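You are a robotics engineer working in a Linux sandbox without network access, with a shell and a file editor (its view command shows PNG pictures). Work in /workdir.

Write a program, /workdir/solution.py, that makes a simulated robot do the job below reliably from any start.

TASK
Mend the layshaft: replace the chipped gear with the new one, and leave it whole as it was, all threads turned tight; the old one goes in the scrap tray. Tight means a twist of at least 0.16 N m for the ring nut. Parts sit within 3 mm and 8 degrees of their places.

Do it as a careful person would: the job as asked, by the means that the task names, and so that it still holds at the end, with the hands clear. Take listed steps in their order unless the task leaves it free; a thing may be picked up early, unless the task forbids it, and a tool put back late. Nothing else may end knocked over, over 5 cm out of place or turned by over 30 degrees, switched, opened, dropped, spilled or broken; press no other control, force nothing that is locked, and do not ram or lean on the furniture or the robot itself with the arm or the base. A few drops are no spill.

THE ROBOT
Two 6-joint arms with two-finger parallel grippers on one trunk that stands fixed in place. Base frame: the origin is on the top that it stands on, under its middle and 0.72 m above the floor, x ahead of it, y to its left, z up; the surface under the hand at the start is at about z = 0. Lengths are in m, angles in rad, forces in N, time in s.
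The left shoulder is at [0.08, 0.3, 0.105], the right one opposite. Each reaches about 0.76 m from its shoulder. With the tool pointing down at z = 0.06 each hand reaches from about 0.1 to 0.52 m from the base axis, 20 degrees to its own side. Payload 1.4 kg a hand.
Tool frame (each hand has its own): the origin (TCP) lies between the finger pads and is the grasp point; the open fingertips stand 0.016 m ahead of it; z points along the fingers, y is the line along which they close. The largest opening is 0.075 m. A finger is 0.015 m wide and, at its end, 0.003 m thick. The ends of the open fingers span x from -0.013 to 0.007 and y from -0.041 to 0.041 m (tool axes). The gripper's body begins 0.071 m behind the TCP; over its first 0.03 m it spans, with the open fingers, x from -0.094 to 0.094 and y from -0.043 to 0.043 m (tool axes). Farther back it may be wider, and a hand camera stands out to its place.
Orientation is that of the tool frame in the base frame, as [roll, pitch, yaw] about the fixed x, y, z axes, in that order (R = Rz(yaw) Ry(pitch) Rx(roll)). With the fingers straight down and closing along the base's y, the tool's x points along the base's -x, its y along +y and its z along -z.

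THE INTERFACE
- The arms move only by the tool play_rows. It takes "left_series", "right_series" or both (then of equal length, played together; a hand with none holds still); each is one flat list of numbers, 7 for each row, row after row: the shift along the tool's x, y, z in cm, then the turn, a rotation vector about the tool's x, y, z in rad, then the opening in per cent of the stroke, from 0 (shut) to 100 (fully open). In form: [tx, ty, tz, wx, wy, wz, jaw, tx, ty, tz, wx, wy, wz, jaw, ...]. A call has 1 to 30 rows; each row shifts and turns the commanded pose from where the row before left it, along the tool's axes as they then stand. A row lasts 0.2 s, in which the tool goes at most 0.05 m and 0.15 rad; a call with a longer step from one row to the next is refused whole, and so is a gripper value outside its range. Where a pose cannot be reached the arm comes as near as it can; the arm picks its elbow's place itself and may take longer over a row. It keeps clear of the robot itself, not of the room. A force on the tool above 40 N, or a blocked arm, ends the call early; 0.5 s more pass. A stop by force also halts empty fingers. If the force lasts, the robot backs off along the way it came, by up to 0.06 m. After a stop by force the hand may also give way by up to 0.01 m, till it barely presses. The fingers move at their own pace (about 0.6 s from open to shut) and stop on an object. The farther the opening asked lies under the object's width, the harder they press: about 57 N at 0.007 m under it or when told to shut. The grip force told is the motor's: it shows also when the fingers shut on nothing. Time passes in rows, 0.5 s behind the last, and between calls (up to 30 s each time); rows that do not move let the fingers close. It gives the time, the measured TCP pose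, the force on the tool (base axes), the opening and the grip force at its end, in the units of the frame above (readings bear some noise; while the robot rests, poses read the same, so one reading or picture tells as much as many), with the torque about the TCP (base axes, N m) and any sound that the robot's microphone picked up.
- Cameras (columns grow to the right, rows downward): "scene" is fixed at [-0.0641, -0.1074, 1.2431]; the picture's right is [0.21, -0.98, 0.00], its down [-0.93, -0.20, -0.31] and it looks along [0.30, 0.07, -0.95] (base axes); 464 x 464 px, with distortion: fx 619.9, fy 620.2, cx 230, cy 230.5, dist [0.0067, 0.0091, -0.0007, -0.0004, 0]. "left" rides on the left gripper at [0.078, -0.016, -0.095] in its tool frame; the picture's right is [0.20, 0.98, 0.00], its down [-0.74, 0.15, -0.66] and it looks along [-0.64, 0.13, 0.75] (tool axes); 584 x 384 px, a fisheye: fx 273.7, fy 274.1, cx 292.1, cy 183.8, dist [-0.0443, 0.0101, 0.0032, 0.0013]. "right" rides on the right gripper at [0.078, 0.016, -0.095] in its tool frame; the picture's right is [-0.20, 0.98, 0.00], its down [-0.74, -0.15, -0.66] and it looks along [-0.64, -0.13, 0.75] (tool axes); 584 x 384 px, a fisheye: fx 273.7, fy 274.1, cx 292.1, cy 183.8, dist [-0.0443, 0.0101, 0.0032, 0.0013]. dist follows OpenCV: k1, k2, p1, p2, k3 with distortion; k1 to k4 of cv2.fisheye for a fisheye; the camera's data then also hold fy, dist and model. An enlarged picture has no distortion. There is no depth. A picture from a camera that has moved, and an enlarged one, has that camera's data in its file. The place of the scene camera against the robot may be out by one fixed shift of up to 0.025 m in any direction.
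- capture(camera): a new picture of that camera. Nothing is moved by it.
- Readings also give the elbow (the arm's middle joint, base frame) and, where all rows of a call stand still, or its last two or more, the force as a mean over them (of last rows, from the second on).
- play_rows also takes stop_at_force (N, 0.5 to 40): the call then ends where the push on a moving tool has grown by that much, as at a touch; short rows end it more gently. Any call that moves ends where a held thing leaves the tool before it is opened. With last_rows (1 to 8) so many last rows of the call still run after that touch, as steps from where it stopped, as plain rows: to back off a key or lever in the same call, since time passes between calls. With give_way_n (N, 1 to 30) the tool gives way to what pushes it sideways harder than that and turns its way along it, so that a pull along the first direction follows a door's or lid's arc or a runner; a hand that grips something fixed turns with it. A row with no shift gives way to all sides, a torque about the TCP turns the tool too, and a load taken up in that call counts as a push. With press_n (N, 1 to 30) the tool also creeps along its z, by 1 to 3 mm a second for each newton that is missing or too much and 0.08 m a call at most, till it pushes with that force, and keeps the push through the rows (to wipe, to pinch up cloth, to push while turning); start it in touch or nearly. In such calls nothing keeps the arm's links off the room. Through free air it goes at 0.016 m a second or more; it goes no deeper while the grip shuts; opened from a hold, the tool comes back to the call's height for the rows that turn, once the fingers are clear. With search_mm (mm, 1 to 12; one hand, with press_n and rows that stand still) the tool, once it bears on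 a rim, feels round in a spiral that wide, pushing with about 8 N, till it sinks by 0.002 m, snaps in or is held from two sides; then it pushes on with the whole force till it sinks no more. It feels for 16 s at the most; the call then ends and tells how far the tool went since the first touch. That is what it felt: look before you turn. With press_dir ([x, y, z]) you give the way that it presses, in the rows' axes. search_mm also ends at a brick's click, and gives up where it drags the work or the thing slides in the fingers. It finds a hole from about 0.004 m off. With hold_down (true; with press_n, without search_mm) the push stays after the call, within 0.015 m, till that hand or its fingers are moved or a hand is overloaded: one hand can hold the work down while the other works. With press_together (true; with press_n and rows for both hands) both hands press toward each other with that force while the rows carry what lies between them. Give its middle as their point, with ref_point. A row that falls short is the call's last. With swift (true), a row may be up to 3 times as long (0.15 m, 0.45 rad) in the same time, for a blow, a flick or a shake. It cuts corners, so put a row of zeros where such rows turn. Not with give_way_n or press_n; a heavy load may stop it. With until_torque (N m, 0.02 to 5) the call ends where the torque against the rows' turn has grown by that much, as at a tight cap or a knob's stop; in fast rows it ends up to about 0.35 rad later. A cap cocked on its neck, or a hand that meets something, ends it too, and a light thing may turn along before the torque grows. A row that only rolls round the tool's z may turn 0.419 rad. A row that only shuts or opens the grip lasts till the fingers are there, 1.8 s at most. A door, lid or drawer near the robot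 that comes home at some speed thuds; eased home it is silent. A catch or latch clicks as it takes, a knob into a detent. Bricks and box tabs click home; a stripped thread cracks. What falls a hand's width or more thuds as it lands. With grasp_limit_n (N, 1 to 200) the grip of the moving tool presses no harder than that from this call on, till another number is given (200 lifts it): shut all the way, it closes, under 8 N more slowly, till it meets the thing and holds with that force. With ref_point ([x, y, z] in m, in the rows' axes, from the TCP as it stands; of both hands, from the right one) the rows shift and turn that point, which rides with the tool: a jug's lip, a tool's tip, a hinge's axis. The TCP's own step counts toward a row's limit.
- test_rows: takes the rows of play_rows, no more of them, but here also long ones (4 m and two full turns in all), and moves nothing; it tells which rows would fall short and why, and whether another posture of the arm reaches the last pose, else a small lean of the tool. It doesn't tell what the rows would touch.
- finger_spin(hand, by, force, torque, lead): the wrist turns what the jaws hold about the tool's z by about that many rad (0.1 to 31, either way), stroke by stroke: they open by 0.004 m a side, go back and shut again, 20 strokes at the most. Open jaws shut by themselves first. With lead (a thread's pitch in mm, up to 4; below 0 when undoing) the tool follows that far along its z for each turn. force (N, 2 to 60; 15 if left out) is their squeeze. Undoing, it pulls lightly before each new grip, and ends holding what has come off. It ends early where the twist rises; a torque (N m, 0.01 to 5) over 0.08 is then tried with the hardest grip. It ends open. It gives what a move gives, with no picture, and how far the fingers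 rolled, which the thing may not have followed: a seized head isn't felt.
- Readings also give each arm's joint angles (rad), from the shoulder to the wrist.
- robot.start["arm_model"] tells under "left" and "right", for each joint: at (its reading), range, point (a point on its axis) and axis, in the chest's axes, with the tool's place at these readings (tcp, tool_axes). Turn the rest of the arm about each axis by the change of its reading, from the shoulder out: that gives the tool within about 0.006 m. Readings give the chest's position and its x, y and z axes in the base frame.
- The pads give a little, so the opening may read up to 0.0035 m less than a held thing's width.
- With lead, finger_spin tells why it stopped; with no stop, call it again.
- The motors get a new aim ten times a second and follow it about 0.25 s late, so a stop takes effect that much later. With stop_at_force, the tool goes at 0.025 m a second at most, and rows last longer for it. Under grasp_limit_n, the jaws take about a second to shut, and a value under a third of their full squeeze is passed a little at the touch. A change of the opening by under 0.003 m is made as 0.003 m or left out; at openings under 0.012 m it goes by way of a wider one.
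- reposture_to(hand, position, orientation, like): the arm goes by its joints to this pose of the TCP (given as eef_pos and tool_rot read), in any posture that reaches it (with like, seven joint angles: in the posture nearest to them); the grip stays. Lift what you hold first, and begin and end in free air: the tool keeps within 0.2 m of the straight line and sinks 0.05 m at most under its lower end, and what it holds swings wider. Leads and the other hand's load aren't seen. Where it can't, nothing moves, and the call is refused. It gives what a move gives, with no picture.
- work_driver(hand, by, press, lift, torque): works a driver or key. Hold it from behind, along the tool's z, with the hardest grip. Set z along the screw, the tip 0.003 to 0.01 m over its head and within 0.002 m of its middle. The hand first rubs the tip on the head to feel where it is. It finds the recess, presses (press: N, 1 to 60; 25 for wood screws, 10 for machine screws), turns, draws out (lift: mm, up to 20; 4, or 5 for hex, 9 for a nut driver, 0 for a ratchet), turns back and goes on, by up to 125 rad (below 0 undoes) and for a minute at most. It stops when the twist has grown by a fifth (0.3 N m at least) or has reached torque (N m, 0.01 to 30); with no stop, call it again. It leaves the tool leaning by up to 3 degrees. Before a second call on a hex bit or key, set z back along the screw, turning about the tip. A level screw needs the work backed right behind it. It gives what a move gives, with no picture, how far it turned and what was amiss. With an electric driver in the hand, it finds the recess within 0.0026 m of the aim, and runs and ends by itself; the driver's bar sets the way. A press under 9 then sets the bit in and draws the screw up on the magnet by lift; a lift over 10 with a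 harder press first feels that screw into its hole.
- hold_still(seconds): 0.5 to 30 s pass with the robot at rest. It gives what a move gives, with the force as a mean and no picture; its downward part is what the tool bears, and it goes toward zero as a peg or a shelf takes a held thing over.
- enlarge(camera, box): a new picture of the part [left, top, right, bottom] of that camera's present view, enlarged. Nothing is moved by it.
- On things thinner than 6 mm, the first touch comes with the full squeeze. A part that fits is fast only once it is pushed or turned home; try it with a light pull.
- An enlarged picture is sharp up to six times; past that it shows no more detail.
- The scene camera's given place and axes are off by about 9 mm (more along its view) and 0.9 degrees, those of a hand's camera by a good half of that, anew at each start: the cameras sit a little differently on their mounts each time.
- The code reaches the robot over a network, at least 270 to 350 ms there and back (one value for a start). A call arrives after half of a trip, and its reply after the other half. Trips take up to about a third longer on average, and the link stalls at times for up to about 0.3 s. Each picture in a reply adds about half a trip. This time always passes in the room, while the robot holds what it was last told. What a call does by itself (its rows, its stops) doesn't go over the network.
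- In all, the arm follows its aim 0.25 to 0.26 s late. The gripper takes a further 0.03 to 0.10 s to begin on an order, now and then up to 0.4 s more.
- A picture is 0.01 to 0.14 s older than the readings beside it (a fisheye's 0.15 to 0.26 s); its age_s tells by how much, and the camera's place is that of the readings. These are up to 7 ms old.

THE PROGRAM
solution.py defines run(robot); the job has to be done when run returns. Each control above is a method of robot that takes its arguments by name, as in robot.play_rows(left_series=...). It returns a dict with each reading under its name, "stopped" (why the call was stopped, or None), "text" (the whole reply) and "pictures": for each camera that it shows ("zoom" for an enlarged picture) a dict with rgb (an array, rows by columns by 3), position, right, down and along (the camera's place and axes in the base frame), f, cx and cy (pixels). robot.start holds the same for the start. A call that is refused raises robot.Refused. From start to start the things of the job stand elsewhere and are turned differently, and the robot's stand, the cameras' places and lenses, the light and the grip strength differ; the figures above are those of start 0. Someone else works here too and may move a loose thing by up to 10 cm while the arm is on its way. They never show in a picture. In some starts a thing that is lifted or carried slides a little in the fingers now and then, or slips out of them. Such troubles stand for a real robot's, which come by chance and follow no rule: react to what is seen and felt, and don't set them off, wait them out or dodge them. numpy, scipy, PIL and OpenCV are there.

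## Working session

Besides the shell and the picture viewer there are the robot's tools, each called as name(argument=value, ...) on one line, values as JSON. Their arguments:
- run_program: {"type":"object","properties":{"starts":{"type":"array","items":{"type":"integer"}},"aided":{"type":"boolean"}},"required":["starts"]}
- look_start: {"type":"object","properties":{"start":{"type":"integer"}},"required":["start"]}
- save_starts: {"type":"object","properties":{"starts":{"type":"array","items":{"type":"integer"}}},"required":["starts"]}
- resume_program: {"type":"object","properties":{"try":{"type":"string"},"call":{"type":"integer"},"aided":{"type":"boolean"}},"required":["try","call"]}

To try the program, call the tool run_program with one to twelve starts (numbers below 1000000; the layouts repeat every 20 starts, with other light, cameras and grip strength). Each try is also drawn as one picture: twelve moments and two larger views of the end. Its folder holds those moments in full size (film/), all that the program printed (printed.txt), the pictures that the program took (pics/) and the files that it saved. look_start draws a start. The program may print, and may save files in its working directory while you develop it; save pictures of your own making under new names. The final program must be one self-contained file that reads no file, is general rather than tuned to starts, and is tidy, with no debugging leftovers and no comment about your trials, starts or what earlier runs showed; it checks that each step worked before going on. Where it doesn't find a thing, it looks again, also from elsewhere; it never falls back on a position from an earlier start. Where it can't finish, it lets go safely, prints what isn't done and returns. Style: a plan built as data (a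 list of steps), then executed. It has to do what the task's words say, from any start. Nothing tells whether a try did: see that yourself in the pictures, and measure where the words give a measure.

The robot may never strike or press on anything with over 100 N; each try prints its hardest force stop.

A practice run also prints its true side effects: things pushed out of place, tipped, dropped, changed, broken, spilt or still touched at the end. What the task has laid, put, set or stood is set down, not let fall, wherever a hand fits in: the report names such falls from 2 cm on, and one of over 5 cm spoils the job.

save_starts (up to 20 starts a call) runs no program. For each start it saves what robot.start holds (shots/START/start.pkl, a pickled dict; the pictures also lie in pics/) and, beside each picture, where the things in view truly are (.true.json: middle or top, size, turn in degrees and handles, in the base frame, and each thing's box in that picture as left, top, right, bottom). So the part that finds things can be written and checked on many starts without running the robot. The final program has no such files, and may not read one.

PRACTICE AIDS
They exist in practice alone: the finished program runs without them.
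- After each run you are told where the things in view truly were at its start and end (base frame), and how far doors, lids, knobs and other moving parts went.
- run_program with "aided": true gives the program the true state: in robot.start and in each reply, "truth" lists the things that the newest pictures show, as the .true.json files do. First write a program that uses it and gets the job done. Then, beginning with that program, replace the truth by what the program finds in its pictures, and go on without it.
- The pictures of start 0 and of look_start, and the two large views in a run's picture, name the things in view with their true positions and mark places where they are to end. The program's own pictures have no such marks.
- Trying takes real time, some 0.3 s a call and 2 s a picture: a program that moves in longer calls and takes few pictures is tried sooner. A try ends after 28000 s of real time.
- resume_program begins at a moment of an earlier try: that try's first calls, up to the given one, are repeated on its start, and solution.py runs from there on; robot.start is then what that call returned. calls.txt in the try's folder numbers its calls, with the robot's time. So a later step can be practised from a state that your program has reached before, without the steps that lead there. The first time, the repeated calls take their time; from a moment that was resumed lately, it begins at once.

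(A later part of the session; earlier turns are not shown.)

```bash
cd /workdir && grep -B1 -E "TRUE|STEP" runs/014_start3/printed.txt | grep -v '^--' | sed -e 's/.*yaw \(-\?[0-9]*\) ln.*lag\(.*\)/yaw \1 lag\2/' -e 's/.*TRUE//' -e 's/\[0.32, 0.05, //g' | paste - - | cut -c1-250 | tail -n 52
```

```text
 [(0.108], -91.0, 0), (0.124], 140.0, 0), (0.069], -90.0, 0)]	yaw -104 lag [ 0.01  1.29 -0.16  0.35  0.08 -0.1 ] F [ 6.1 -7.4  2.6] Mz 0.05 w 26.7 20.7  
 [(0.108], -91.0, 0), (0.123], 20.0, 0), (0.069], -90.0, 0)]	yaw -103 lag [-0.19  1.68 -1.62  0.41  0.24 -1.07] F [ 5.3 -5.6  3.2] Mz 0.08 w 27.0 21.1  
 [(0.108], -91.0, 0), (0.123], -98.0, 0), (0.069], -90.0, 0)]	yaw -105 lag [-0.38  1.56 -0.99  0.53  0.24  0.19] F [ 4.2 -5.5  3.3] Mz 0.09 w 26.7 21.4  
 [(0.108], -91.0, 0), (0.123], 144.0, 0), (0.069], -90.0, 0)]	yaw -103 lag [-0.72  2.01 -0.91  0.43  0.02 -0.9 ] F [ 3.  -3.9  3. ] Mz 0.04 w 26.7 20.5  
 [(0.108], -91.0, 0), (0.122], 24.0, 0), (0.069], -90.0, 0)]	yaw -104 lag [ 0.47  2.64 -0.66  0.44  0.1  -0.78] F [ 5.4 -3.4  1.3] Mz 0.05 w 26.7 20.8  
 [(0.108], -91.0, 0), (0.122], -94.0, 0), (0.069], -90.0, 0)]	yaw -103 lag [-0.67  1.76 -0.69  0.18 -0.13 -1.01] F [ 3.8 -5.5  3.7] Mz 0.08 w 26.7 21.9  
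 [(0.108], -91.0, 0), (0.121], 148.0, 0), (0.069], -90.0, 0)]	yaw -104 lag [0.07 0.38 0.25 0.56 0.13 0.07] F [-4.3  4.4 -3.8] Mz 0.11 w 27.0 22.0  
 [(0.108], -91.0, 0), (0.121], 28.0, 0), (0.069], -90.0, 0)]	yaw -104 lag [ 0.14  1.68 -0.75  0.62 -0.07 -0.84] F [-5.7  6.2 -4.2] Mz 0.11 w 26.7 21.0  
 [(0.108], -91.0, 0), (0.12], -90.0, 0), (0.069], -90.0, 0)]	yaw -104 lag [ 0.23  2.05 -1.16  0.76  0.21 -0.56] F [ 6.  -6.7  4.9] Mz 0.1 w 26.7 22.0  
 [(0.108], -91.0, 0), (0.12], 152.0, 0), (0.069], -90.0, 0)]	yaw -104 lag [-0.26  2.14 -1.7   0.49  0.33 -0.24] F [ 5.8 -7.4  4.5] Mz 0.05 w 27.0 21.3  
 [([0.32, 0.051, 0.108], -91.0, 0), (0.12], 33.0, 0), (0.069], -90.0, 0)]	yaw 15 lag [ 1.05 -0.89  1.65 -0.31 -0.26  0.2 ] F [ 4.6 -4.   1.9] Mz -0.05 w 38.0 0.0  
STEP 636 curve	yaw 10 lag [-0.65 -0.07  0.53 -0.01  0.02 -0.56] F [-6.2  4.  -0.1] Mz 0.11 w 26.4 54.6  
 [([0.32, 0.051, 0.108], -91.0, 0), (0.12], 28.0, 0), (0.069], -90.0, 0)]	yaw 4 lag [-0.75  0.15  0.59  0.04  0.02 -0.65] F [-5.1  4.1 -0.1] Mz 0.06 w 26.4 55.2  
 [([0.32, 0.051, 0.108], -91.0, 0), (0.12], 22.0, 0), (0.069], -90.0, 0)]	yaw -2 lag [-0.26  0.76  0.54  0.1  -0.05 -0.75] F [-6.   5.1 -1.2] Mz 0.09 w 26.4 54.9  
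 [([0.32, 0.051, 0.108], -91.0, 0), (0.12], 16.0, 0), (0.069], -90.0, 0)]	yaw -8 lag [-0.65  0.45  0.43  0.22  0.07 -0.73] F [ 1.2 -1.5 -0.6] Mz 0.1 w 26.4 54.7  
 [([0.32, 0.051, 0.108], -91.0, 0), (0.12], 10.0, 0), (0.069], -90.0, 0)]	yaw -13 lag [-0.54  0.31  0.49  0.28  0.04 -0.89] F [-5.2  3.2  0. ] Mz 0.07 w 26.4 54.8  
 [([0.32, 0.051, 0.108], -91.0, 0), (0.12], 4.0, 0), (0.069], -90.0, 0)]	yaw -20 lag [-0.08  0.62  0.41  0.19  0.02 -0.87] F [-4.7  4.9  0.5] Mz 0.07 w 26.4 54.7  
 [([0.32, 0.051, 0.108], -91.0, 0), (0.12], -2.0, 0), (0.069], -90.0, 0)]	yaw -25 lag [-0.28  0.61  0.52  0.3  -0.01 -1.08] F [-6.1  4.1 -0.4] Mz 0.13 w 26.4 54.8  
 [([0.32, 0.051, 0.108], -91.0, 0), (0.12], -8.0, 0), (0.069], -90.0, 0)]	yaw -31 lag [-0.69  0.64  0.39  0.38  0.16 -1.4 ] F [-4.7  4.6  0.6] Mz 0.15 w 26.4 54.6  
 [([0.32, 0.051, 0.108], -91.0, 0), (0.119], -14.0, 0), (0.069], -90.0, 0)]	yaw -37 lag [-0.05  1.37  0.22  0.56  0.18 -1.73] F [-3.5  3.7 -0.6] Mz 0.24 w 26.4 55.3  
 [([0.32, 0.051, 0.108], -91.0, 0), (0.119], -19.0, 0), (0.069], -90.0, 0)]	yaw -42 lag [ 0.03  1.58  0.14  0.47  0.09 -2.05] F [ 3.6 -3.1  3.7] Mz 0.3 w 26.4 54.7  
 [([0.32, 0.051, 0.108], -91.0, 0), (0.119], -25.0, 0), (0.069], -90.0, 0)]	yaw -48 lag [-0.39  1.4   0.47  0.67  0.05 -2.48] F [-5.6  4.4  0.7] Mz 0.33 w 26.4 54.8  
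 [([0.32, 0.051, 0.108], -91.0, 0), (0.119], -30.0, 0), (0.069], -90.0, 0)]	yaw -53 lag [ 0.27  1.9   0.41  0.49  0.08 -3.73] F [ 6.6 -7.1  4. ] Mz 0.6 w 26.4 54.9  
 [([0.32, 0.051, 0.108], -91.0, 0), (0.119], -33.0, 0), (0.069], -90.0, 0)]	yaw -59 lag [-0.19  2.25  0.44  0.7   0.16 -3.13] F [ 6.2 -6.4  4.6] Mz 0.47 w 26.4 55.1  
 [([0.32, 0.051, 0.108], -91.0, 0), (0.119], -33.0, 0), (0.069], -90.0, 0)]	yaw -65 lag [-0.13  2.74  0.26  0.9   0.36 -2.94] F [ 5.6 -5.5  4.1] Mz 0.42 w 26.4 55.3  
 [([0.32, 0.051, 0.108], -91.0, 0), (0.119], -33.0, 0), (0.069], -90.0, 0)]	yaw -70 lag [ 0.16  2.49  0.35  0.64  0.29 -4.48] F [-1.9  3.2 -1.4] Mz 0.73 w 26.4 55.1  
 [([0.32, 0.051, 0.108], -91.0, 0), (0.119], -33.0, 0), (0.069], -90.0, 0)]	yaw -76 lag [-0.02  1.48  0.34  0.56  0.16 -4.23] F [ 4.9 -5.4  3.4] Mz 0.6 w 26.7 55.0  
 [([0.32, 0.051, 0.108], -91.0, 0), (0.119], -33.0, 0), (0.069], -90.0, 0)]	yaw -84 lag [ 0.38  1.17  0.53  0.64  0.27 -2.84] F [-1.4  3.  -2.5] Mz 0.4 w 26.7 54.9  
 [([0.32, 0.051, 0.108], -91.0, 0), (0.119], -33.0, 0), (0.069], -90.0, 0)]	yaw -90 lag [ 0.17  1.85  0.34  0.77  0.22 -2.65] F [-1.2  1.4 -0.6] Mz 0.37 w 26.4 55.1  
 [([0.32, 0.051, 0.108], -91.0, 0), (0.119], -33.0, 0), (0.069], -90.0, 0)]	yaw -94 lag [ 0.58  2.1   0.39  0.84  0.1  -4.  ] F [0.4 0.6 0.9] Mz 0.67 w 26.4 55.6  
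 [([0.32, 0.051, 0.108], -91.0, 0), (0.119], -33.0, 0), (0.069], -90.0, 0)]	yaw -101 lag [-0.04  1.4   0.5   1.13  0.01 -3.46] F [ 4.1 -5.3  5.2] Mz 0.56 w 26.4 54.6  
 [([0.32, 0.051, 0.108], -91.0, 0), (0.119], -33.0, 0), (0.069], -90.0, 0)]	yaw 13 lag [ 0.43  0.94  0.06  0.17 -0.44 -3.6 ] F [ 4.1 -4.9  1.7] Mz 0.57 w 26.7 55.1  
 [([0.32, 0.051, 0.108], -91.0, 0), (0.119], -33.0, 0), (0.069], -90.0, 0)]	yaw 6 lag [-0.79  0.84  0.72  0.13 -0.26 -2.56] F [-5.8  5.1 -0.7] Mz 0.4 w 26.7 55.1  
 [([0.32, 0.051, 0.108], -91.0, 0), (0.119], -33.0, 0), (0.069], -90.0, 0)]	yaw 0 lag [-0.53  1.    0.14  0.32  0.09 -2.54] F [-5.6  6.4 -1.3] Mz 0.39 w 26.4 55.1  
 [([0.32, 0.051, 0.108], -91.0, 0), (0.119], -33.0, 0), (0.069], -90.0, 0)]	yaw -4 lag [-0.37  1.38  0.36  0.11 -0.15 -4.07] F [-5.   6.3 -0.1] Mz 0.65 w 26.4 54.7  
 [([0.32, 0.051, 0.108], -91.0, 0), (0.119], -33.0, 0), (0.069], -90.0, 0)]	yaw -11 lag [-1.09  1.45 -0.23  0.18  0.34 -3.78] F [-5.2  5.2 -0.7] Mz 0.57 w 26.4 54.8  
 [([0.32, 0.051, 0.108], -91.0, 0), (0.119], -33.0, 0), (0.069], -90.0, 0)]	yaw -18 lag [-1.91  1.08 -0.1   0.44  0.33 -2.78] F [ 2.2 -1.4  0.4] Mz 0.44 w 26.4 54.7  
 [([0.32, 0.051, 0.108], -91.0, 0), (0.119], -33.0, 0), (0.069], -90.0, 0)]	yaw -23 lag [-2.36  2.48  0.04  0.87  0.64 -3.79] F [-2.7  3.1  1.3] Mz 0.56 w 26.4 55.1  
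 [([0.32, 0.051, 0.108], -91.0, 0), (0.119], -33.0, 0), (0.069], -90.0, 0)]	yaw -28 lag [-2.86  2.8  -0.29  0.69  0.82 -4.59] F [ 5.3 -3.9  1.8] Mz 0.73 w 26.4 55.7  
 [([0.32, 0.051, 0.108], -91.0, 0), (0.119], -33.0, 0), (0.069], -90.0, 0)]	yaw -35 lag [-3.38  3.99 -0.05  1.16  1.02 -3.76] F [-0.2  1.3  0.2] Mz 0.47 w 26.4 54.6  
 [([0.32, 0.051, 0.108], -91.0, 0), (0.119], -33.0, 0), (0.069], -90.0, 0)]	yaw -41 lag [-4.5   5.3  -0.13  1.5   1.47 -3.11] F [ 1.3 -0.5  2.7] Mz 0.46 w 25.8 55.0  
 [([0.32, 0.051, 0.108], -91.0, 0), (0.119], -33.0, 0), (0.069], -90.0, 0)]	yaw -48 lag [-11.24  13.93   0.43   3.54   2.66  -1.9 ] F [-1.1 -0.6 -1.1] Mz 0.06 w 3.8 0.2  
 [([0.32, 0.051, 0.108], -90.0, 0), ([0.32, 0.051, 0.119], -33.0, 0), ([0.32, 0.051, 0.069], -90.0, 0)]	yaw -50 lag [-11.13  14.16   0.44   3.77   2.44  -0.67] F [-0.4 -0.5  0.2] Mz 0.06 w 0.0 36.8 stopped in row 1 (left hand): the held thing left th
 [([0.32, 0.051, 0.108], -90.0, 0), ([0.32, 0.051, 0.119], -33.0, 0), ([0.32, 0.051, 0.069], -90.0, 0)]	yaw -61 lag [-12.43  16.28   0.11   4.22   2.62  -0.97] F [-4.6  4.2 -3.8] Mz 0.06 w 0.0 37.7  
 [([0.32, 0.051, 0.108], -90.0, 0), ([0.32, 0.051, 0.119], -33.0, 0), ([0.32, 0.051, 0.069], -90.0, 0)]	yaw -67 lag [-12.41  16.71   0.66   4.42   2.81  -1.13] F [ 3.7 -4.   2. ] Mz 0.02 w 0.0 37.7  
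 [([0.32, 0.051, 0.108], -90.0, 0), ([0.32, 0.051, 0.119], -33.0, 0), ([0.32, 0.051, 0.069], -90.0, 0)]	yaw -74 lag [-12.74  17.09   1.02   4.52   2.81  -0.76] F [ 3.3 -2.8  2. ] Mz 0.03 w 0.0 37.4  
 [([0.32, 0.051, 0.108], -90.0, 0), ([0.32, 0.051, 0.119], -33.0, 0), ([0.32, 0.051, 0.069], -90.0, 0)]	yaw -80 lag [-13.03  16.59   1.7    4.17   2.82  -0.77] F [ 5.8 -5.8  2.9] Mz 0.02 w 0.0 37.0  
 [([0.32, 0.051, 0.108], -90.0, 0), ([0.32, 0.051, 0.119], -33.0, 0), ([0.32, 0.051, 0.069], -90.0, 0)]	yaw -86 lag [-13.07  16.51   1.2    4.33   2.97  -0.75] F [ 5.5 -6.4  3.4] Mz 0.03 w 0.0 37.6  
 [([0.32, 0.051, 0.108], -90.0, 0), ([0.32, 0.051, 0.119], -33.0, 0), ([0.32, 0.051, 0.069], -90.0, 0)]	yaw -91 lag [-13.48  15.66   1.35   4.1    2.55  -0.9 ] F [ 5.8 -6.4  4.2] Mz 0.03 w 0.0 37.1  
 [([0.32, 0.051, 0.108], -90.0, 0), ([0.32, 0.051, 0.119], -33.0, 0), ([0.32, 0.051, 0.069], -90.0, 0)]	yaw -97 lag [-13.28  15.92   1.42   3.91   2.79  -1.03] F [ 4.6 -5.   1.8] Mz 0.02 w 0.0 37.1  
 [([0.32, 0.051, 0.108], -90.0, 0), ([0.32, 0.051, 0.119], -33.0, 0), ([0.32, 0.051, 0.069], -90.0, 0)]	yaw -104 lag [-12.19  16.04   0.77   4.18   2.72  -0.71] F [-4.4  4.2 -3.8] Mz 0.04 w 0.0 37.1  
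 [([0.32, 0.051, 0.108], -90.0, 0), ([0.32, 0.051, 0.119], -33.0, 0), ([0.32, 0.051, 0.069], -90.0, 0)]	
```

```bash
cd /workdir; ls dev; cat dev/build.sh; wc -l dev/p*.py
```

```text
base0.py
build.sh
kin.py
lg.py
mont.py
p1_geo.py
p2_vis.py
p2b_parts.py
p3_hand.py
p4_job.py
t1.py
t2.py
t3.py
t4.py
t5.py
t6.py
t7.py
t8.py
t9.py
vis.py
x1.py
x2.py
x3.py
x4.py
x5.py
x6.py
x_common.py
cd /workdir; cat dev/p1_geo.py dev/p2_vis.py dev/p2b_parts.py dev/p3_hand.py dev/p4_job.py dev/x_common.py "$@" > solution.py
  122 dev/p1_geo.py
  217 dev/p2_vis.py
  197 dev/p2b_parts.py
  216 dev/p3_hand.py
  381 dev/p4_job.py
 1133 total
```

```bash
cd /workdir; cat dev/p1_geo.py dev/p2_vis.py
```

```text
"""Replaces the chipped gear of a gearbox layshaft.

All work is planned in the shaft's frame: origin on the bench under the shaft, z up.
Each hand finds its own joint and camera errors from pictures of the shaft's green plate.
"""
from functools import cached_property
from itertools import product

import cv2
import numpy as np
from scipy.ndimage import gaussian_filter1d
from scipy.optimize import least_squares
from scipy.spatial.transform import Rotation

MM = 1e-3
DEG = np.pi / 180
UP = np.array([0.0, 0.0, 1.0])


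class Trouble(Exception):
    """A step did not work."""


# ---------------------------------------------------------------- geometry

def pose(position=(0, 0, 0), rotation=np.eye(3)):
    frame = np.eye(4)
    frame[:3, :3], frame[:3, 3] = rotation, position
    return frame


def inverse(frame):
    return pose(-frame[:3, :3].T @ frame[:3, 3], frame[:3, :3].T)


def turn(vector):
    return cv2.Rodrigues(np.asarray(vector, float))[0]


def turn_vector(rotation):
    return Rotation.from_matrix(rotation).as_rotvec()


def twist(six):
    return pose(six[:3], turn(six[3:6]))


def apply(frame, points):
    return np.asarray(points) @ frame[:3, :3].T + frame[:3, 3]


def shifted(frame, by):
    return pose(frame[:3, 3] + by, frame[:3, :3])


def difference(goal, frame):
    """Shift and turn, in the outer axes, that lead from frame to goal."""
    return np.r_[goal[:3, 3] - frame[:3, 3], turn_vector(goal[:3, :3] @ frame[:3, :3].T)]


def displaced(frame, six):
    return pose(frame[:3, 3] + six[:3], turn(six[3:]) @ frame[:3, :3])


def upright(position, yaw=0.0):
    return pose(position, turn(UP * yaw))


def heading(frame):
    return np.arctan2(-frame[0, 1], frame[1, 1])


def pointing(yaw, lean=0.0):
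    """Tool axes with the fingers down, leaning away from the camera about their closing line."""
    return turn(UP * yaw) @ turn([0, -lean, 0]) @ np.diag([-1.0, 1.0, -1.0])


def wrap(angle, period=2 * np.pi):
    return (angle + period / 2) % period - period / 2


def unit(vectors):
    return vectors / (np.linalg.norm(vectors, axis=-1, keepdims=True) + 1e-12)


class Chain:
    """Kinematics of one arm in the base frame."""
    JOINTS = [0, 1, 3, 4, 5, 6]

    def __init__(self, model, chest):
        self.home, self.limits, points, axes = (
            np.array(model[key], float)[self.JOINTS] for key in ("at", "range", "point", "axis"))
        self.points, self.axes = points + chest, unit(axes)
        self.tool = pose(np.add(model["tcp"], chest),
                         Rotation.from_matrix(np.transpose(model["tool_axes"])).as_matrix())

    def walk(self, joints):
        """The tool's pose and its Jacobian."""
        frame, points, axes = np.eye(4), [], []
        for point, axis, angle in zip(self.points, self.axes, joints - self.home):
            points.append(apply(frame, point))
            axes.append(frame[:3, :3] @ axis)
            rotation = turn(axis * angle)
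            frame = frame @ pose(point - rotation @ point, rotation)
        frame = frame @ self.tool
        return frame, np.c_[np.cross(axes, frame[:3, 3] - points), axes].T

    def forward(self, joints):
        return self.walk(joints)[0]

    def solve(self, goal, joints):
        """The joint angles nearest to the given ones that reach the goal, or None."""
        joints = np.array(joints)
        for _ in range(40):
            frame, jacobian = self.walk(joints)
            error = difference(goal, frame)
            if np.abs(error).max() < 1e-5:
                return joints
            step = np.linalg.solve(jacobian.T @ jacobian + 1e-6 * np.eye(6), jacobian.T @ error)
            joints += step * min(1.0, 0.4 / np.abs(step).max())
        return None


# ---------------------------------------------------------------- pictures

class View:
    """A picture with its lens."""

    def __init__(self, picture):
        self.image = np.asarray(picture["rgb"], np.float32)
        self.focal = np.array([picture["f"], picture.get("fy", picture["f"])])
        self.centre = np.array([picture["cx"], picture["cy"]])
        self.fisheye = picture["dist"] if picture.get("model") == "fisheye" else None
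        axes = np.c_[picture["right"], picture["down"], picture["along"]]
        self.told = pose(picture["position"], Rotation.from_matrix(axes).as_matrix())

    def project(self, points):
        """Pixels of points given in the camera's frame."""
        flat, depth = points[..., :2], points[..., 2:]
        if self.fisheye is None:
            return flat / np.maximum(depth, 1e-4) * self.focal + self.centre
        radius = np.linalg.norm(flat, axis=-1, keepdims=True) + 1e-12
        angle = np.arctan2(radius, depth)
        bent = angle * np.polyval(np.r_[self.fisheye[::-1], 1], angle ** 2)
        return flat / radius * bent * self.focal + self.centre

    def sample(self, pixels, image=None):
        """Colours at these pixels; NaN outside the picture."""
        image = self.image if image is None else image
        grid = pixels.reshape(-1, pixels.shape[-2], 2).astype(np.float32)
        colours = cv2.remap(image, grid, None, cv2.INTER_LINEAR, borderValue=(np.nan,) * 4)
        return colours.reshape(pixels.shape[:-1] + image.shape[2:])

    def outline(self, frame, points, tangents):
        """Pixels of edge points and the edges' normals in the picture."""
        pixels = self.project(apply(frame, points))
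        along = unit(self.project(apply(frame, points + 1e-4 * tangents)) - pixels)
        return pixels, np.stack([-along[..., 1], along[..., 0]], -1)

    def from_above(self, camera, middle, half, cell, blur=0.5):
        """The picture laid on the level plane through middle, and that plane's points."""
        steps = np.arange(-half, half + cell / 2, cell)
        grid = np.stack(np.meshgrid(steps, steps, [0.0], indexing="ij"), -1)[:, :, 0] + middle
        return self.sample(self.project(apply(inverse(camera), grid)),
                           cv2.GaussianBlur(self.image, (0, 0), blur)), grid

    @cached_property
    def field(self):
        return edge_field(self.image, 1.3)


def greenness(colours):
    return (colours[..., 1] - colours[..., 0]) / (colours[..., 1] + colours[..., 0] + 12)


def green_along(lines):
    level = np.nan_to_num(lines[..., 1] + lines[..., 0]).mean(1, keepdims=True)
    return (lines[..., 1] - lines[..., 0]) / (level + 12)


def darkness(colours):
    return -np.log(colours.mean(-1) + 12)


def trace(view, frame, points, tangents, reach, measure):
    """Looks across each model edge, reach pixels either way, for the steepest change.

    measure turns the colours along those lines into the steepness that counts. Gives the
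    model points, the pixels found, the normals and the steepness there.
    """
    pixels, normals = view.outline(frame, points, tangents)
    steps = np.arange(-reach - 4, reach + 4.1, 0.5)
    lines = pixels[:, None] + steps[:, None] * normals[:, None]
    along = normals[:, None, ::-1] * [1, -1]
    steep = np.nan_to_num(measure(sum(view.sample(lines + k * along) for k in (-1, 0, 1)) / 3))
    best = steep[:, 8:-8].argmax(1) + 8
    before, peak, after = (steep[np.arange(len(best)), best + k] for k in (-1, 0, 1))
    fine = np.clip((before - after) / np.minimum(before - 2 * peak + after, -1e-9) / 2, -1, 1)
    found = pixels + (steps[best] + fine / 2)[:, None] * normals
    return points, found, normals, np.where((peak >= before) & (peak >= after), peak, 0)


def falling(quantity):
    return lambda colours: -2 * gaussian_filter1d(quantity(colours), 2.0, axis=1, order=1)


def clear(edges, least):
    return tuple(column[edges[3] > least] for column in edges)


def misfit(view, frame, edges):
    points, found, normals, _ = edges
    return ((view.project(apply(frame, points)) - found) * normals).sum(1)


def robust(residuals, size, slack):
    """Minimises residuals(x) -> (measured, prior); far-off measurements count little."""
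    def weighed(x):
        measured, prior = residuals(x)
        return np.r_[np.sign(measured) * np.sqrt(np.log1p((measured / slack) ** 2)), prior]
    return least_squares(weighed, np.zeros(size), x_scale=0.01, max_nfev=15).x


def polyline(corners, spacing):
    points, tangents = [], []
    for start, end in zip(corners[:-1], corners[1:]):
        count = max(1, round(np.linalg.norm(end - start) / spacing))
        points.append(start + np.outer((np.arange(count) + 0.5) / count, end - start))
        tangents.append(np.tile(unit(end - start), (count, 1)))
    return np.vstack(points), np.vstack(tangents)


def circle(radius, height, count):
    angles = np.arange(count) * 2 * np.pi / count
    outward = np.c_[np.cos(angles), np.sin(angles), np.zeros(count)]
    return outward * radius + UP * height, np.cross(UP, outward)


# ---------------------------------------------------------------- the plate and the fingers

BOARD_TOP = 12 * MM
PLATE_HALF = np.array([60, 70]) * MM
PLATE_TOP = 28.5 * MM
PLATE_ROUND = 2 * MM
SHAFT_TOP = 126 * MM
TIP_AHEAD = 16 * MM
FINGER_OUTLINE = np.array([[-13, 0, 5.5], [-4.5, 0, 16], [6, 0, 16], [6, 1.0, 16.2],
                           [6, 2.2, 16.7], [6, 3.1, 15.6], [6, 6.1, -1]]) * MM


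def plate_outline(eye):
    """The plate's rounded top edges as seen from eye, less those over a side in plain view."""
    corners = np.array([[1, -1], [1, 1], [-1, 1], [-1, -1], [1, -1]]) * PLATE_HALF
    points, tangents = polyline(np.c_[corners, np.full(5, PLATE_TOP)], 2.5 * MM)
    outward = np.cross(tangents, UP)
    slant = np.arctan2(((points - eye) * outward).sum(1), eye[2] - PLATE_TOP)
    grazed = np.maximum(slant, 0)[:, None]
    points += PLATE_ROUND * ((np.cos(grazed) - 1) * outward + (np.sin(grazed) - 1) * UP)
    points[slant < -20 * DEG, 2] = BOARD_TOP
    by_cleat = np.abs((points * tangents).sum(1)) < 30 * MM
    keep = (slant > -11 * DEG) | ((slant < -20 * DEG) & ~by_cleat)
    return points[keep], tangents[keep]


def fit_plate(view, camera, reaches):
    """Refines the camera's pose in the shaft's frame; gives it and how many edge points agree."""
    spread = np.r_[[20 * MM] * 3, [5 * DEG] * 3]
    agreeing = 0
    for reach in reaches:
        edges = clear(trace(view, inverse(camera), *plate_outline(camera[:3, 3]), reach,
                            falling(green_along)), 0.025)
        if len(edges[0]) < 20:
            return camera, 0
        camera = camera @ twist(robust(
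            lambda x: (misfit(view, inverse(camera @ twist(x)), edges), x / spread), 6, reach / 8))
        agreeing = int((np.abs(misfit(view, inverse(camera), edges)) < 0.6).sum())
    return camera, agreeing


def find_rectangle(view, camera, middle, half_sides, shade, yaws):
    """The pose and score of the level rectangle whose shade best exceeds that of its surround."""
    cell, border = 4 * MM, 20 * MM
    colours, grid = view.from_above(camera, middle, 0.32, cell)
    shades = np.nan_to_num(shade(colours))
    steps = np.arange(-30, 31) * cell
    offsets = np.stack(np.meshgrid(steps, steps, indexing="ij"), -1)
    best, found = -np.inf, None
    for yaw in yaws:
        beyond = (np.abs(offsets @ turn(UP * yaw)[:2, :2]) - half_sides).max(-1)
        inside, around = (beyond < 0) & (beyond > -1.5 * border), (beyond > 0) & (beyond < border)
        score = cv2.filter2D(shades, -1, inside / inside.sum() - around / around.sum(),
                             borderType=cv2.BORDER_CONSTANT)
        if score.max() > best:
            best = score.max()
            found = upright(grid[np.unravel_index(score.argmax(), score.shape)] * [1, 1, 0], yaw)
    return found, best


def find_plate(view, camera, near):
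    """The rough pose of the plate, or None."""
    plate, score = find_rectangle(view, camera, [*near[:2], PLATE_TOP], PLATE_HALF,
                                  lambda colours: np.clip(greenness(colours), -0.15, 0.15),
                                  np.arange(-44, 45, 4) * DEG)
    return plate if score > 0.06 else None


def finger_outline(side, width):
    corners = (FINGER_OUTLINE + [0, width / 2, 0]) * [1, side, 1]
    return polyline(corners[::-side], 0.7 * MM)


def fit_mount(views, mount, width):
    """The camera's true pose on the gripper, from the open fingertips in like pictures."""
    view = views[0]
    shade = darkness(cv2.GaussianBlur(np.max([v.image for v in views], 0), (0, 0), 1.2))
    slope = np.stack(np.gradient(shade)[::-1], -1)
    slope = (slope / (np.linalg.norm(slope, axis=-1, keepdims=True) + 0.03)).astype(np.float32)
    shifts = np.stack(np.meshgrid(*[np.arange(-60, 61)] * 2), -1).reshape(-1, 1, 2)
    outlines = [finger_outline(side, width) for side in (-1, 1)]
    tips, seen = [], []
    for points, tangents in outlines:
        pixels, normals = view.outline(inverse(mount), points, tangents)
        score = -np.nansum(view.sample(pixels + shifts, slope) * normals, (1, 2))
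        tips.append(points.mean(0))
        seen.append(view.project(apply(inverse(mount), tips[-1])) + shifts[score.argmax(), 0])
    shift = least_squares(lambda x: (view.project(apply(
        inverse(shifted(mount, x)), tips)) - seen).ravel(), np.zeros(3), x_scale=MM).x
    mount = shifted(mount, shift)
    points, tangents = (np.vstack(column) for column in zip(*outlines))
    spread = np.r_[[5 * MM] * 3, [0.1 * DEG] * 3]
    for reach in (5, 3, 2):
        traced = [clear(trace(v, inverse(mount), points, tangents, reach, falling(darkness)), 0.06)
                  for v in views]
        edges = tuple(np.concatenate(column) for column in zip(*traced))
        mount = displaced(mount, robust(lambda x: (
            misfit(view, inverse(displaced(mount, x)), edges), x / spread), 6, 0.7))
    agreeing = (np.abs(misfit(view, inverse(mount), edges)) < 1).sum()
    return mount, agreeing / (len(points) * len(views))
```

```bash
cd /workdir; cat dev/p2b_parts.py
```

```text
# ---------------------------------------------------------------- the parts

CHAMFER = 0.83 * MM
SPLINE_YAW = 90 * DEG
SPLINE_PITCH = 60 * DEG
TOOTH = np.array([[-2.5, 1.8], [0.04, 1.56], [2.1, 0.72]]) * MM
SLOT = np.array([[8.52, 2.52], [10.57, 2.52]]) * MM


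def repeated(flank, count):
    """The closed outline of count like teeth, from the corners of one flank."""
    corners = np.c_[np.r_[flank * [1, -1], flank[::-1]], np.zeros(2 * len(flank))]
    return np.vstack([corners @ turn(UP * 2 * np.pi * k / count).T for k in range(count)]
                     + [corners[:1]])


def flat_loop(points, tangents):
    return points, tangents, np.tile(UP, (len(points), 2, 1))


def ring_loops(outer, inner, height):
    """The circular edges of a chamfered ring, with the normals of the two faces at each."""
    low, high = CHAMFER, height - CHAMFER
    profile = [(outer - CHAMFER, 0), (outer, low), (outer, high), (outer - CHAMFER, height),
               (inner + CHAMFER, height), (inner, high), (inner, low), (inner + CHAMFER, 0)]
    for corner, (radius, z) in enumerate(profile):
        points, tangents = circle(radius, z, int(8 * radius / MM))
        slopes = (corner + np.array([[-2], [-1]])) * 45 * DEG
        yield points, tangents, np.cos(slopes) * np.cross(tangents, UP)[:, None] + np.sin(slopes) * UP


class Part:
    """A ring or gear. Its frame lies in the middle of its foot, with x along a spline slot."""

    def __init__(self, name, seat, diameter, height, bore=0.0, teeth=0, seal=(), coloured=False):
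        self.name, self.seat, self.diameter, self.height = name, seat, diameter, height
        self.bore, self.teeth, self.coloured = bore, teeth, coloured
        self.frame = upright(UP * seat, SPLINE_YAW)
        if teeth:
            loops = [flat_loop(*polyline(corners + UP * height, 0.8 * MM)) for corners in (
                repeated(TOOTH + [teeth * MM, 0], teeth), repeated(SLOT, 6))]
        else:
            loops = [*ring_loops(diameter / 2, bore / 2, height),
                     *(flat_loop(*circle(edge / 2, height - CHAMFER, 100)) for edge in seal)]
        self.points, self.tangents, self.faces = (np.vstack(column) for column in zip(*loops))

    def edges(self, eye):
        """Its edge points and their tangents in sight of an eye given in its own frame."""
        rays = unit(eye - self.points)
        facing = np.sort((self.faces * rays[:, None]).sum(-1))
        rise = self.height - CHAMFER - self.points[:, 2:]
        at_top = np.linalg.norm((self.points + rays / rays[:, 2:] * rise)[:, :2], axis=1)
        in_bore = np.linalg.norm(self.points[:, :2], axis=1) < self.bore / 2 + 2 * CHAMFER
        hidden = in_bore & (rise[:, 0] > CHAMFER) & (at_top > self.bore / 2)
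        keep = (facing[:, 1] > 0) & (np.abs(facing[:, 0] - 0.15) > 0.15) & ~hidden
        return self.points[keep], self.tangents[keep]


def edge_field(image, blur):
    """How clearly and which way an edge runs at each pixel, as a doubled angle."""
    shades = cv2.GaussianBlur(np.log(image + 12), (0, 0), blur)
    slope = np.gradient(shades, axis=1) + 1j * np.gradient(shades, axis=0)
    power = (np.abs(slope) ** 2).sum(-1)
    field = np.nan_to_num((slope ** 2).sum(-1)) / (
        np.nan_to_num(power) + 6 * np.median(np.r_[power[np.isfinite(power)], 0]) + 1e-6)
    return np.dstack([field.real, field.imag]).astype(np.float32)


def doubled(normals):
    return np.c_[normals[:, 0] ** 2 - normals[:, 1] ** 2, 2 * normals[:, 0] * normals[:, 1]]


def contrast(lines):
    slopes = gaussian_filter1d(lines, 2.0, axis=1, order=1) / (lines.mean(1, keepdims=True) + 12)
    return 2 * np.linalg.norm(slopes, axis=-1)


def likeness(view, frame, part):
    """How well the picture's edges follow those of the part at this pose in the camera's frame."""
    pixels, normals = view.outline(frame, *part.edges(inverse(frame)[:3, 3]))
    return np.nansum(view.sample(pixels[None], view.field)[0] * doubled(normals)) / len(pixels)


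def search_plane(view, plane, part, reach, cell):
    """The likeliest poses of a part that lies on a plane, within reach of the plane's origin.

    The plane and the poses are in the camera's frame; each pose comes with its score.
    """
    half = int((part.diameter / 2 + part.height) / cell)
    pixel = np.linalg.norm(plane[:3, 3]) / view.focal[0]
    colours, grid = view.from_above(inverse(plane), UP * part.height, reach + half * cell, cell,
                                    0.4 * cell / pixel)
    field = edge_field(colours, 0.9)
    eye = inverse(plane)[:3, 3]
    points, tangents = part.edges(eye)
    if reach > part.diameter:
        points, tangents = (column[points[:, 2] > part.height / 2] for column in (points, tangents))
    points = points + (eye - points) * ((part.height - points[:, 2:]) / (eye[2] - points[:, 2:]))
    step = cell / (part.diameter / 2) * 1.5
    yaws = np.arange(0, 2 * np.pi / part.teeth, step) if part.teeth else np.zeros(1)
    scores = []
    for yaw in yaws:
        rotation = turn(UP * yaw)
        cells = np.clip(np.round((points @ rotation.T)[:, :2] / cell).astype(int), -half, half)
        kernel = np.zeros((2 * half + 1, 2 * half + 1, 2), np.float32)
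        np.add.at(kernel, tuple(cells.T + half), doubled(tangents @ rotation.T) * [1, -1])
        scores.append(sum(cv2.filter2D(field[..., k], -1, kernel[..., k]) for k in (0, 1)))
    scores = np.array(scores)[:, half:-half, half:-half] / len(points)
    best = scores.max(0)
    peaks = np.argwhere(best == cv2.dilate(best, np.ones((half, half))))
    return [(best[i, j], plane @ upright(grid[i + half, j + half] * [1, 1, 0],
                                         yaws[scores[:, i, j].argmax()]))
            for i, j in sorted(peaks, key=lambda peak: -best[tuple(peak)])[:4]]


def fit_part(view, frame, part):
    """Refines a part's pose in the camera's frame; gives its likeness there and the pose."""
    pixel = np.linalg.norm(frame[:3, 3]) / view.focal[0]
    if part.teeth:
        frame = max((frame @ upright(0, 2 * np.pi * k / part.teeth) for k in range(part.teeth // 2)),
                    key=lambda turned: likeness(view, turned, part))
    start, change = frame, np.zeros(6)
    spread = np.r_[[3 * MM] * 3, 3 * DEG, 3 * DEG, (3 if part.teeth else 0.01) * DEG]
    for reach in np.array([0.7, 0.5, 0.35, 0.3, 0.3]) * MM / pixel:
        edges = clear(trace(view, frame, *part.edges(inverse(frame)[:3, 3]), max(round(reach), 1),
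                            contrast), 0.01)
        if len(edges[0]) < 30:
            return 0.0, frame
        change = change + robust(lambda x: (
            misfit(view, start @ twist(change + x), edges), (change + x) / spread), 6, reach / 3)
        frame = start @ twist(change)
    return likeness(view, frame, part), frame


def find_part(view, part, guesses, reach):
    """The part's likeness and pose near the best of these guesses, in the camera's frame."""
    found = [search_plane(view, guess, part, reach, 0.3 * MM)[0] for guess in guesses]
    found.sort(key=lambda candidate: -candidate[0])
    score, frame = max((fit_part(view, frame, part) for _, frame in found[:2]),
                       key=lambda fitted: fitted[0])
    face = circle(0.37 * part.diameter, part.height, 40)[0]
    red, _, blue = np.nan_to_num(view.sample(view.project(apply(frame, face))[None])[0]).T + 4
    tint = np.median((red - blue) / (red + blue))
    return (score if (tint > 0.25 if part.coloured else tint < 0.4) else 0.0), frame


def layshaft_parts():
    return {part.name: part for part in (
        Part("ring nut", 114 * MM, 28 * MM, 11 * MM, bore=12.5 * MM),
        Part("bearing", 102 * MM, 35 * MM, 11 * MM, bore=15 * MM, seal=(20.85 * MM, 29 * MM),
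             coloured=True),
        Part("small gear", 90 * MM, 43 * MM, 12 * MM, teeth=20),
        Part("spacer", 80 * MM, 30 * MM, 10 * MM, bore=20.65 * MM, coloured=True),
        Part("chipped gear", 68 * MM, 51 * MM, 12 * MM, teeth=24, coloured=True),
        Part("new gear", 68 * MM, 51 * MM, 12 * MM, teeth=24))}


# ---------------------------------------------------------------- the scrap tray

TRAY_HALF = np.array([65, 55]) * MM
TRAY_RIM = 40 * MM
TRAY_FLOOR = 16 * MM


def redness(colours):
    return (colours[..., 0] - colours[..., 1]) / (colours[..., 0] + colours[..., 1] + 12)


def tray_outline(eye):
    """The straight stretches of the tray's outline as seen from an eye in its own frame."""
    corners = np.array([[1, -1], [1, 1], [-1, 1], [-1, -1], [1, -1]]) * TRAY_HALF
    points, tangents = polyline(np.c_[corners, np.full(5, TRAY_RIM)], 3 * MM)
    points[((points - eye) * np.cross(tangents, UP)).sum(1) < 0, 2] = BOARD_TOP
    keep = (TRAY_HALF - np.abs(points[:, :2])).max(1) > 12 * MM
    return points[keep], tangents[keep]


def find_tray(view, camera, near):
    """The tray's pose in the shaft's frame, or None."""
    tray, score = find_rectangle(view, camera, [*near[:2], (BOARD_TOP + TRAY_RIM) / 2], TRAY_HALF,
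                                 lambda colours: np.clip(redness(colours) - 0.3, 0, 0.15),
                                 np.arange(0, 180, 6) * DEG)
    if score < 0.04:
        return None
    for reach in (16, 10, 5, 3):
        frame = inverse(camera) @ tray
        edges = clear(trace(view, frame, *tray_outline(inverse(frame)[:3, 3]), reach,
                            falling(redness)), 0.04)
        if len(edges[0]) < 30:
            return None
        x = robust(lambda x: (misfit(view, frame @ upright([x[0], x[1], 0], x[2]), edges),
                              x / [20 * MM, 20 * MM, 10 * DEG]), 3, reach / 3)
        tray = tray @ upright([x[0], x[1], 0], x[2])
    agreeing = edges[0][np.abs(misfit(view, inverse(camera) @ tray, edges)) < 3]
    on_sides = (np.abs(agreeing[:, :2]) > TRAY_HALF - MM).sum(0)
    return tray if on_sides.min() >= 10 and len(agreeing) >= 40 else None
```

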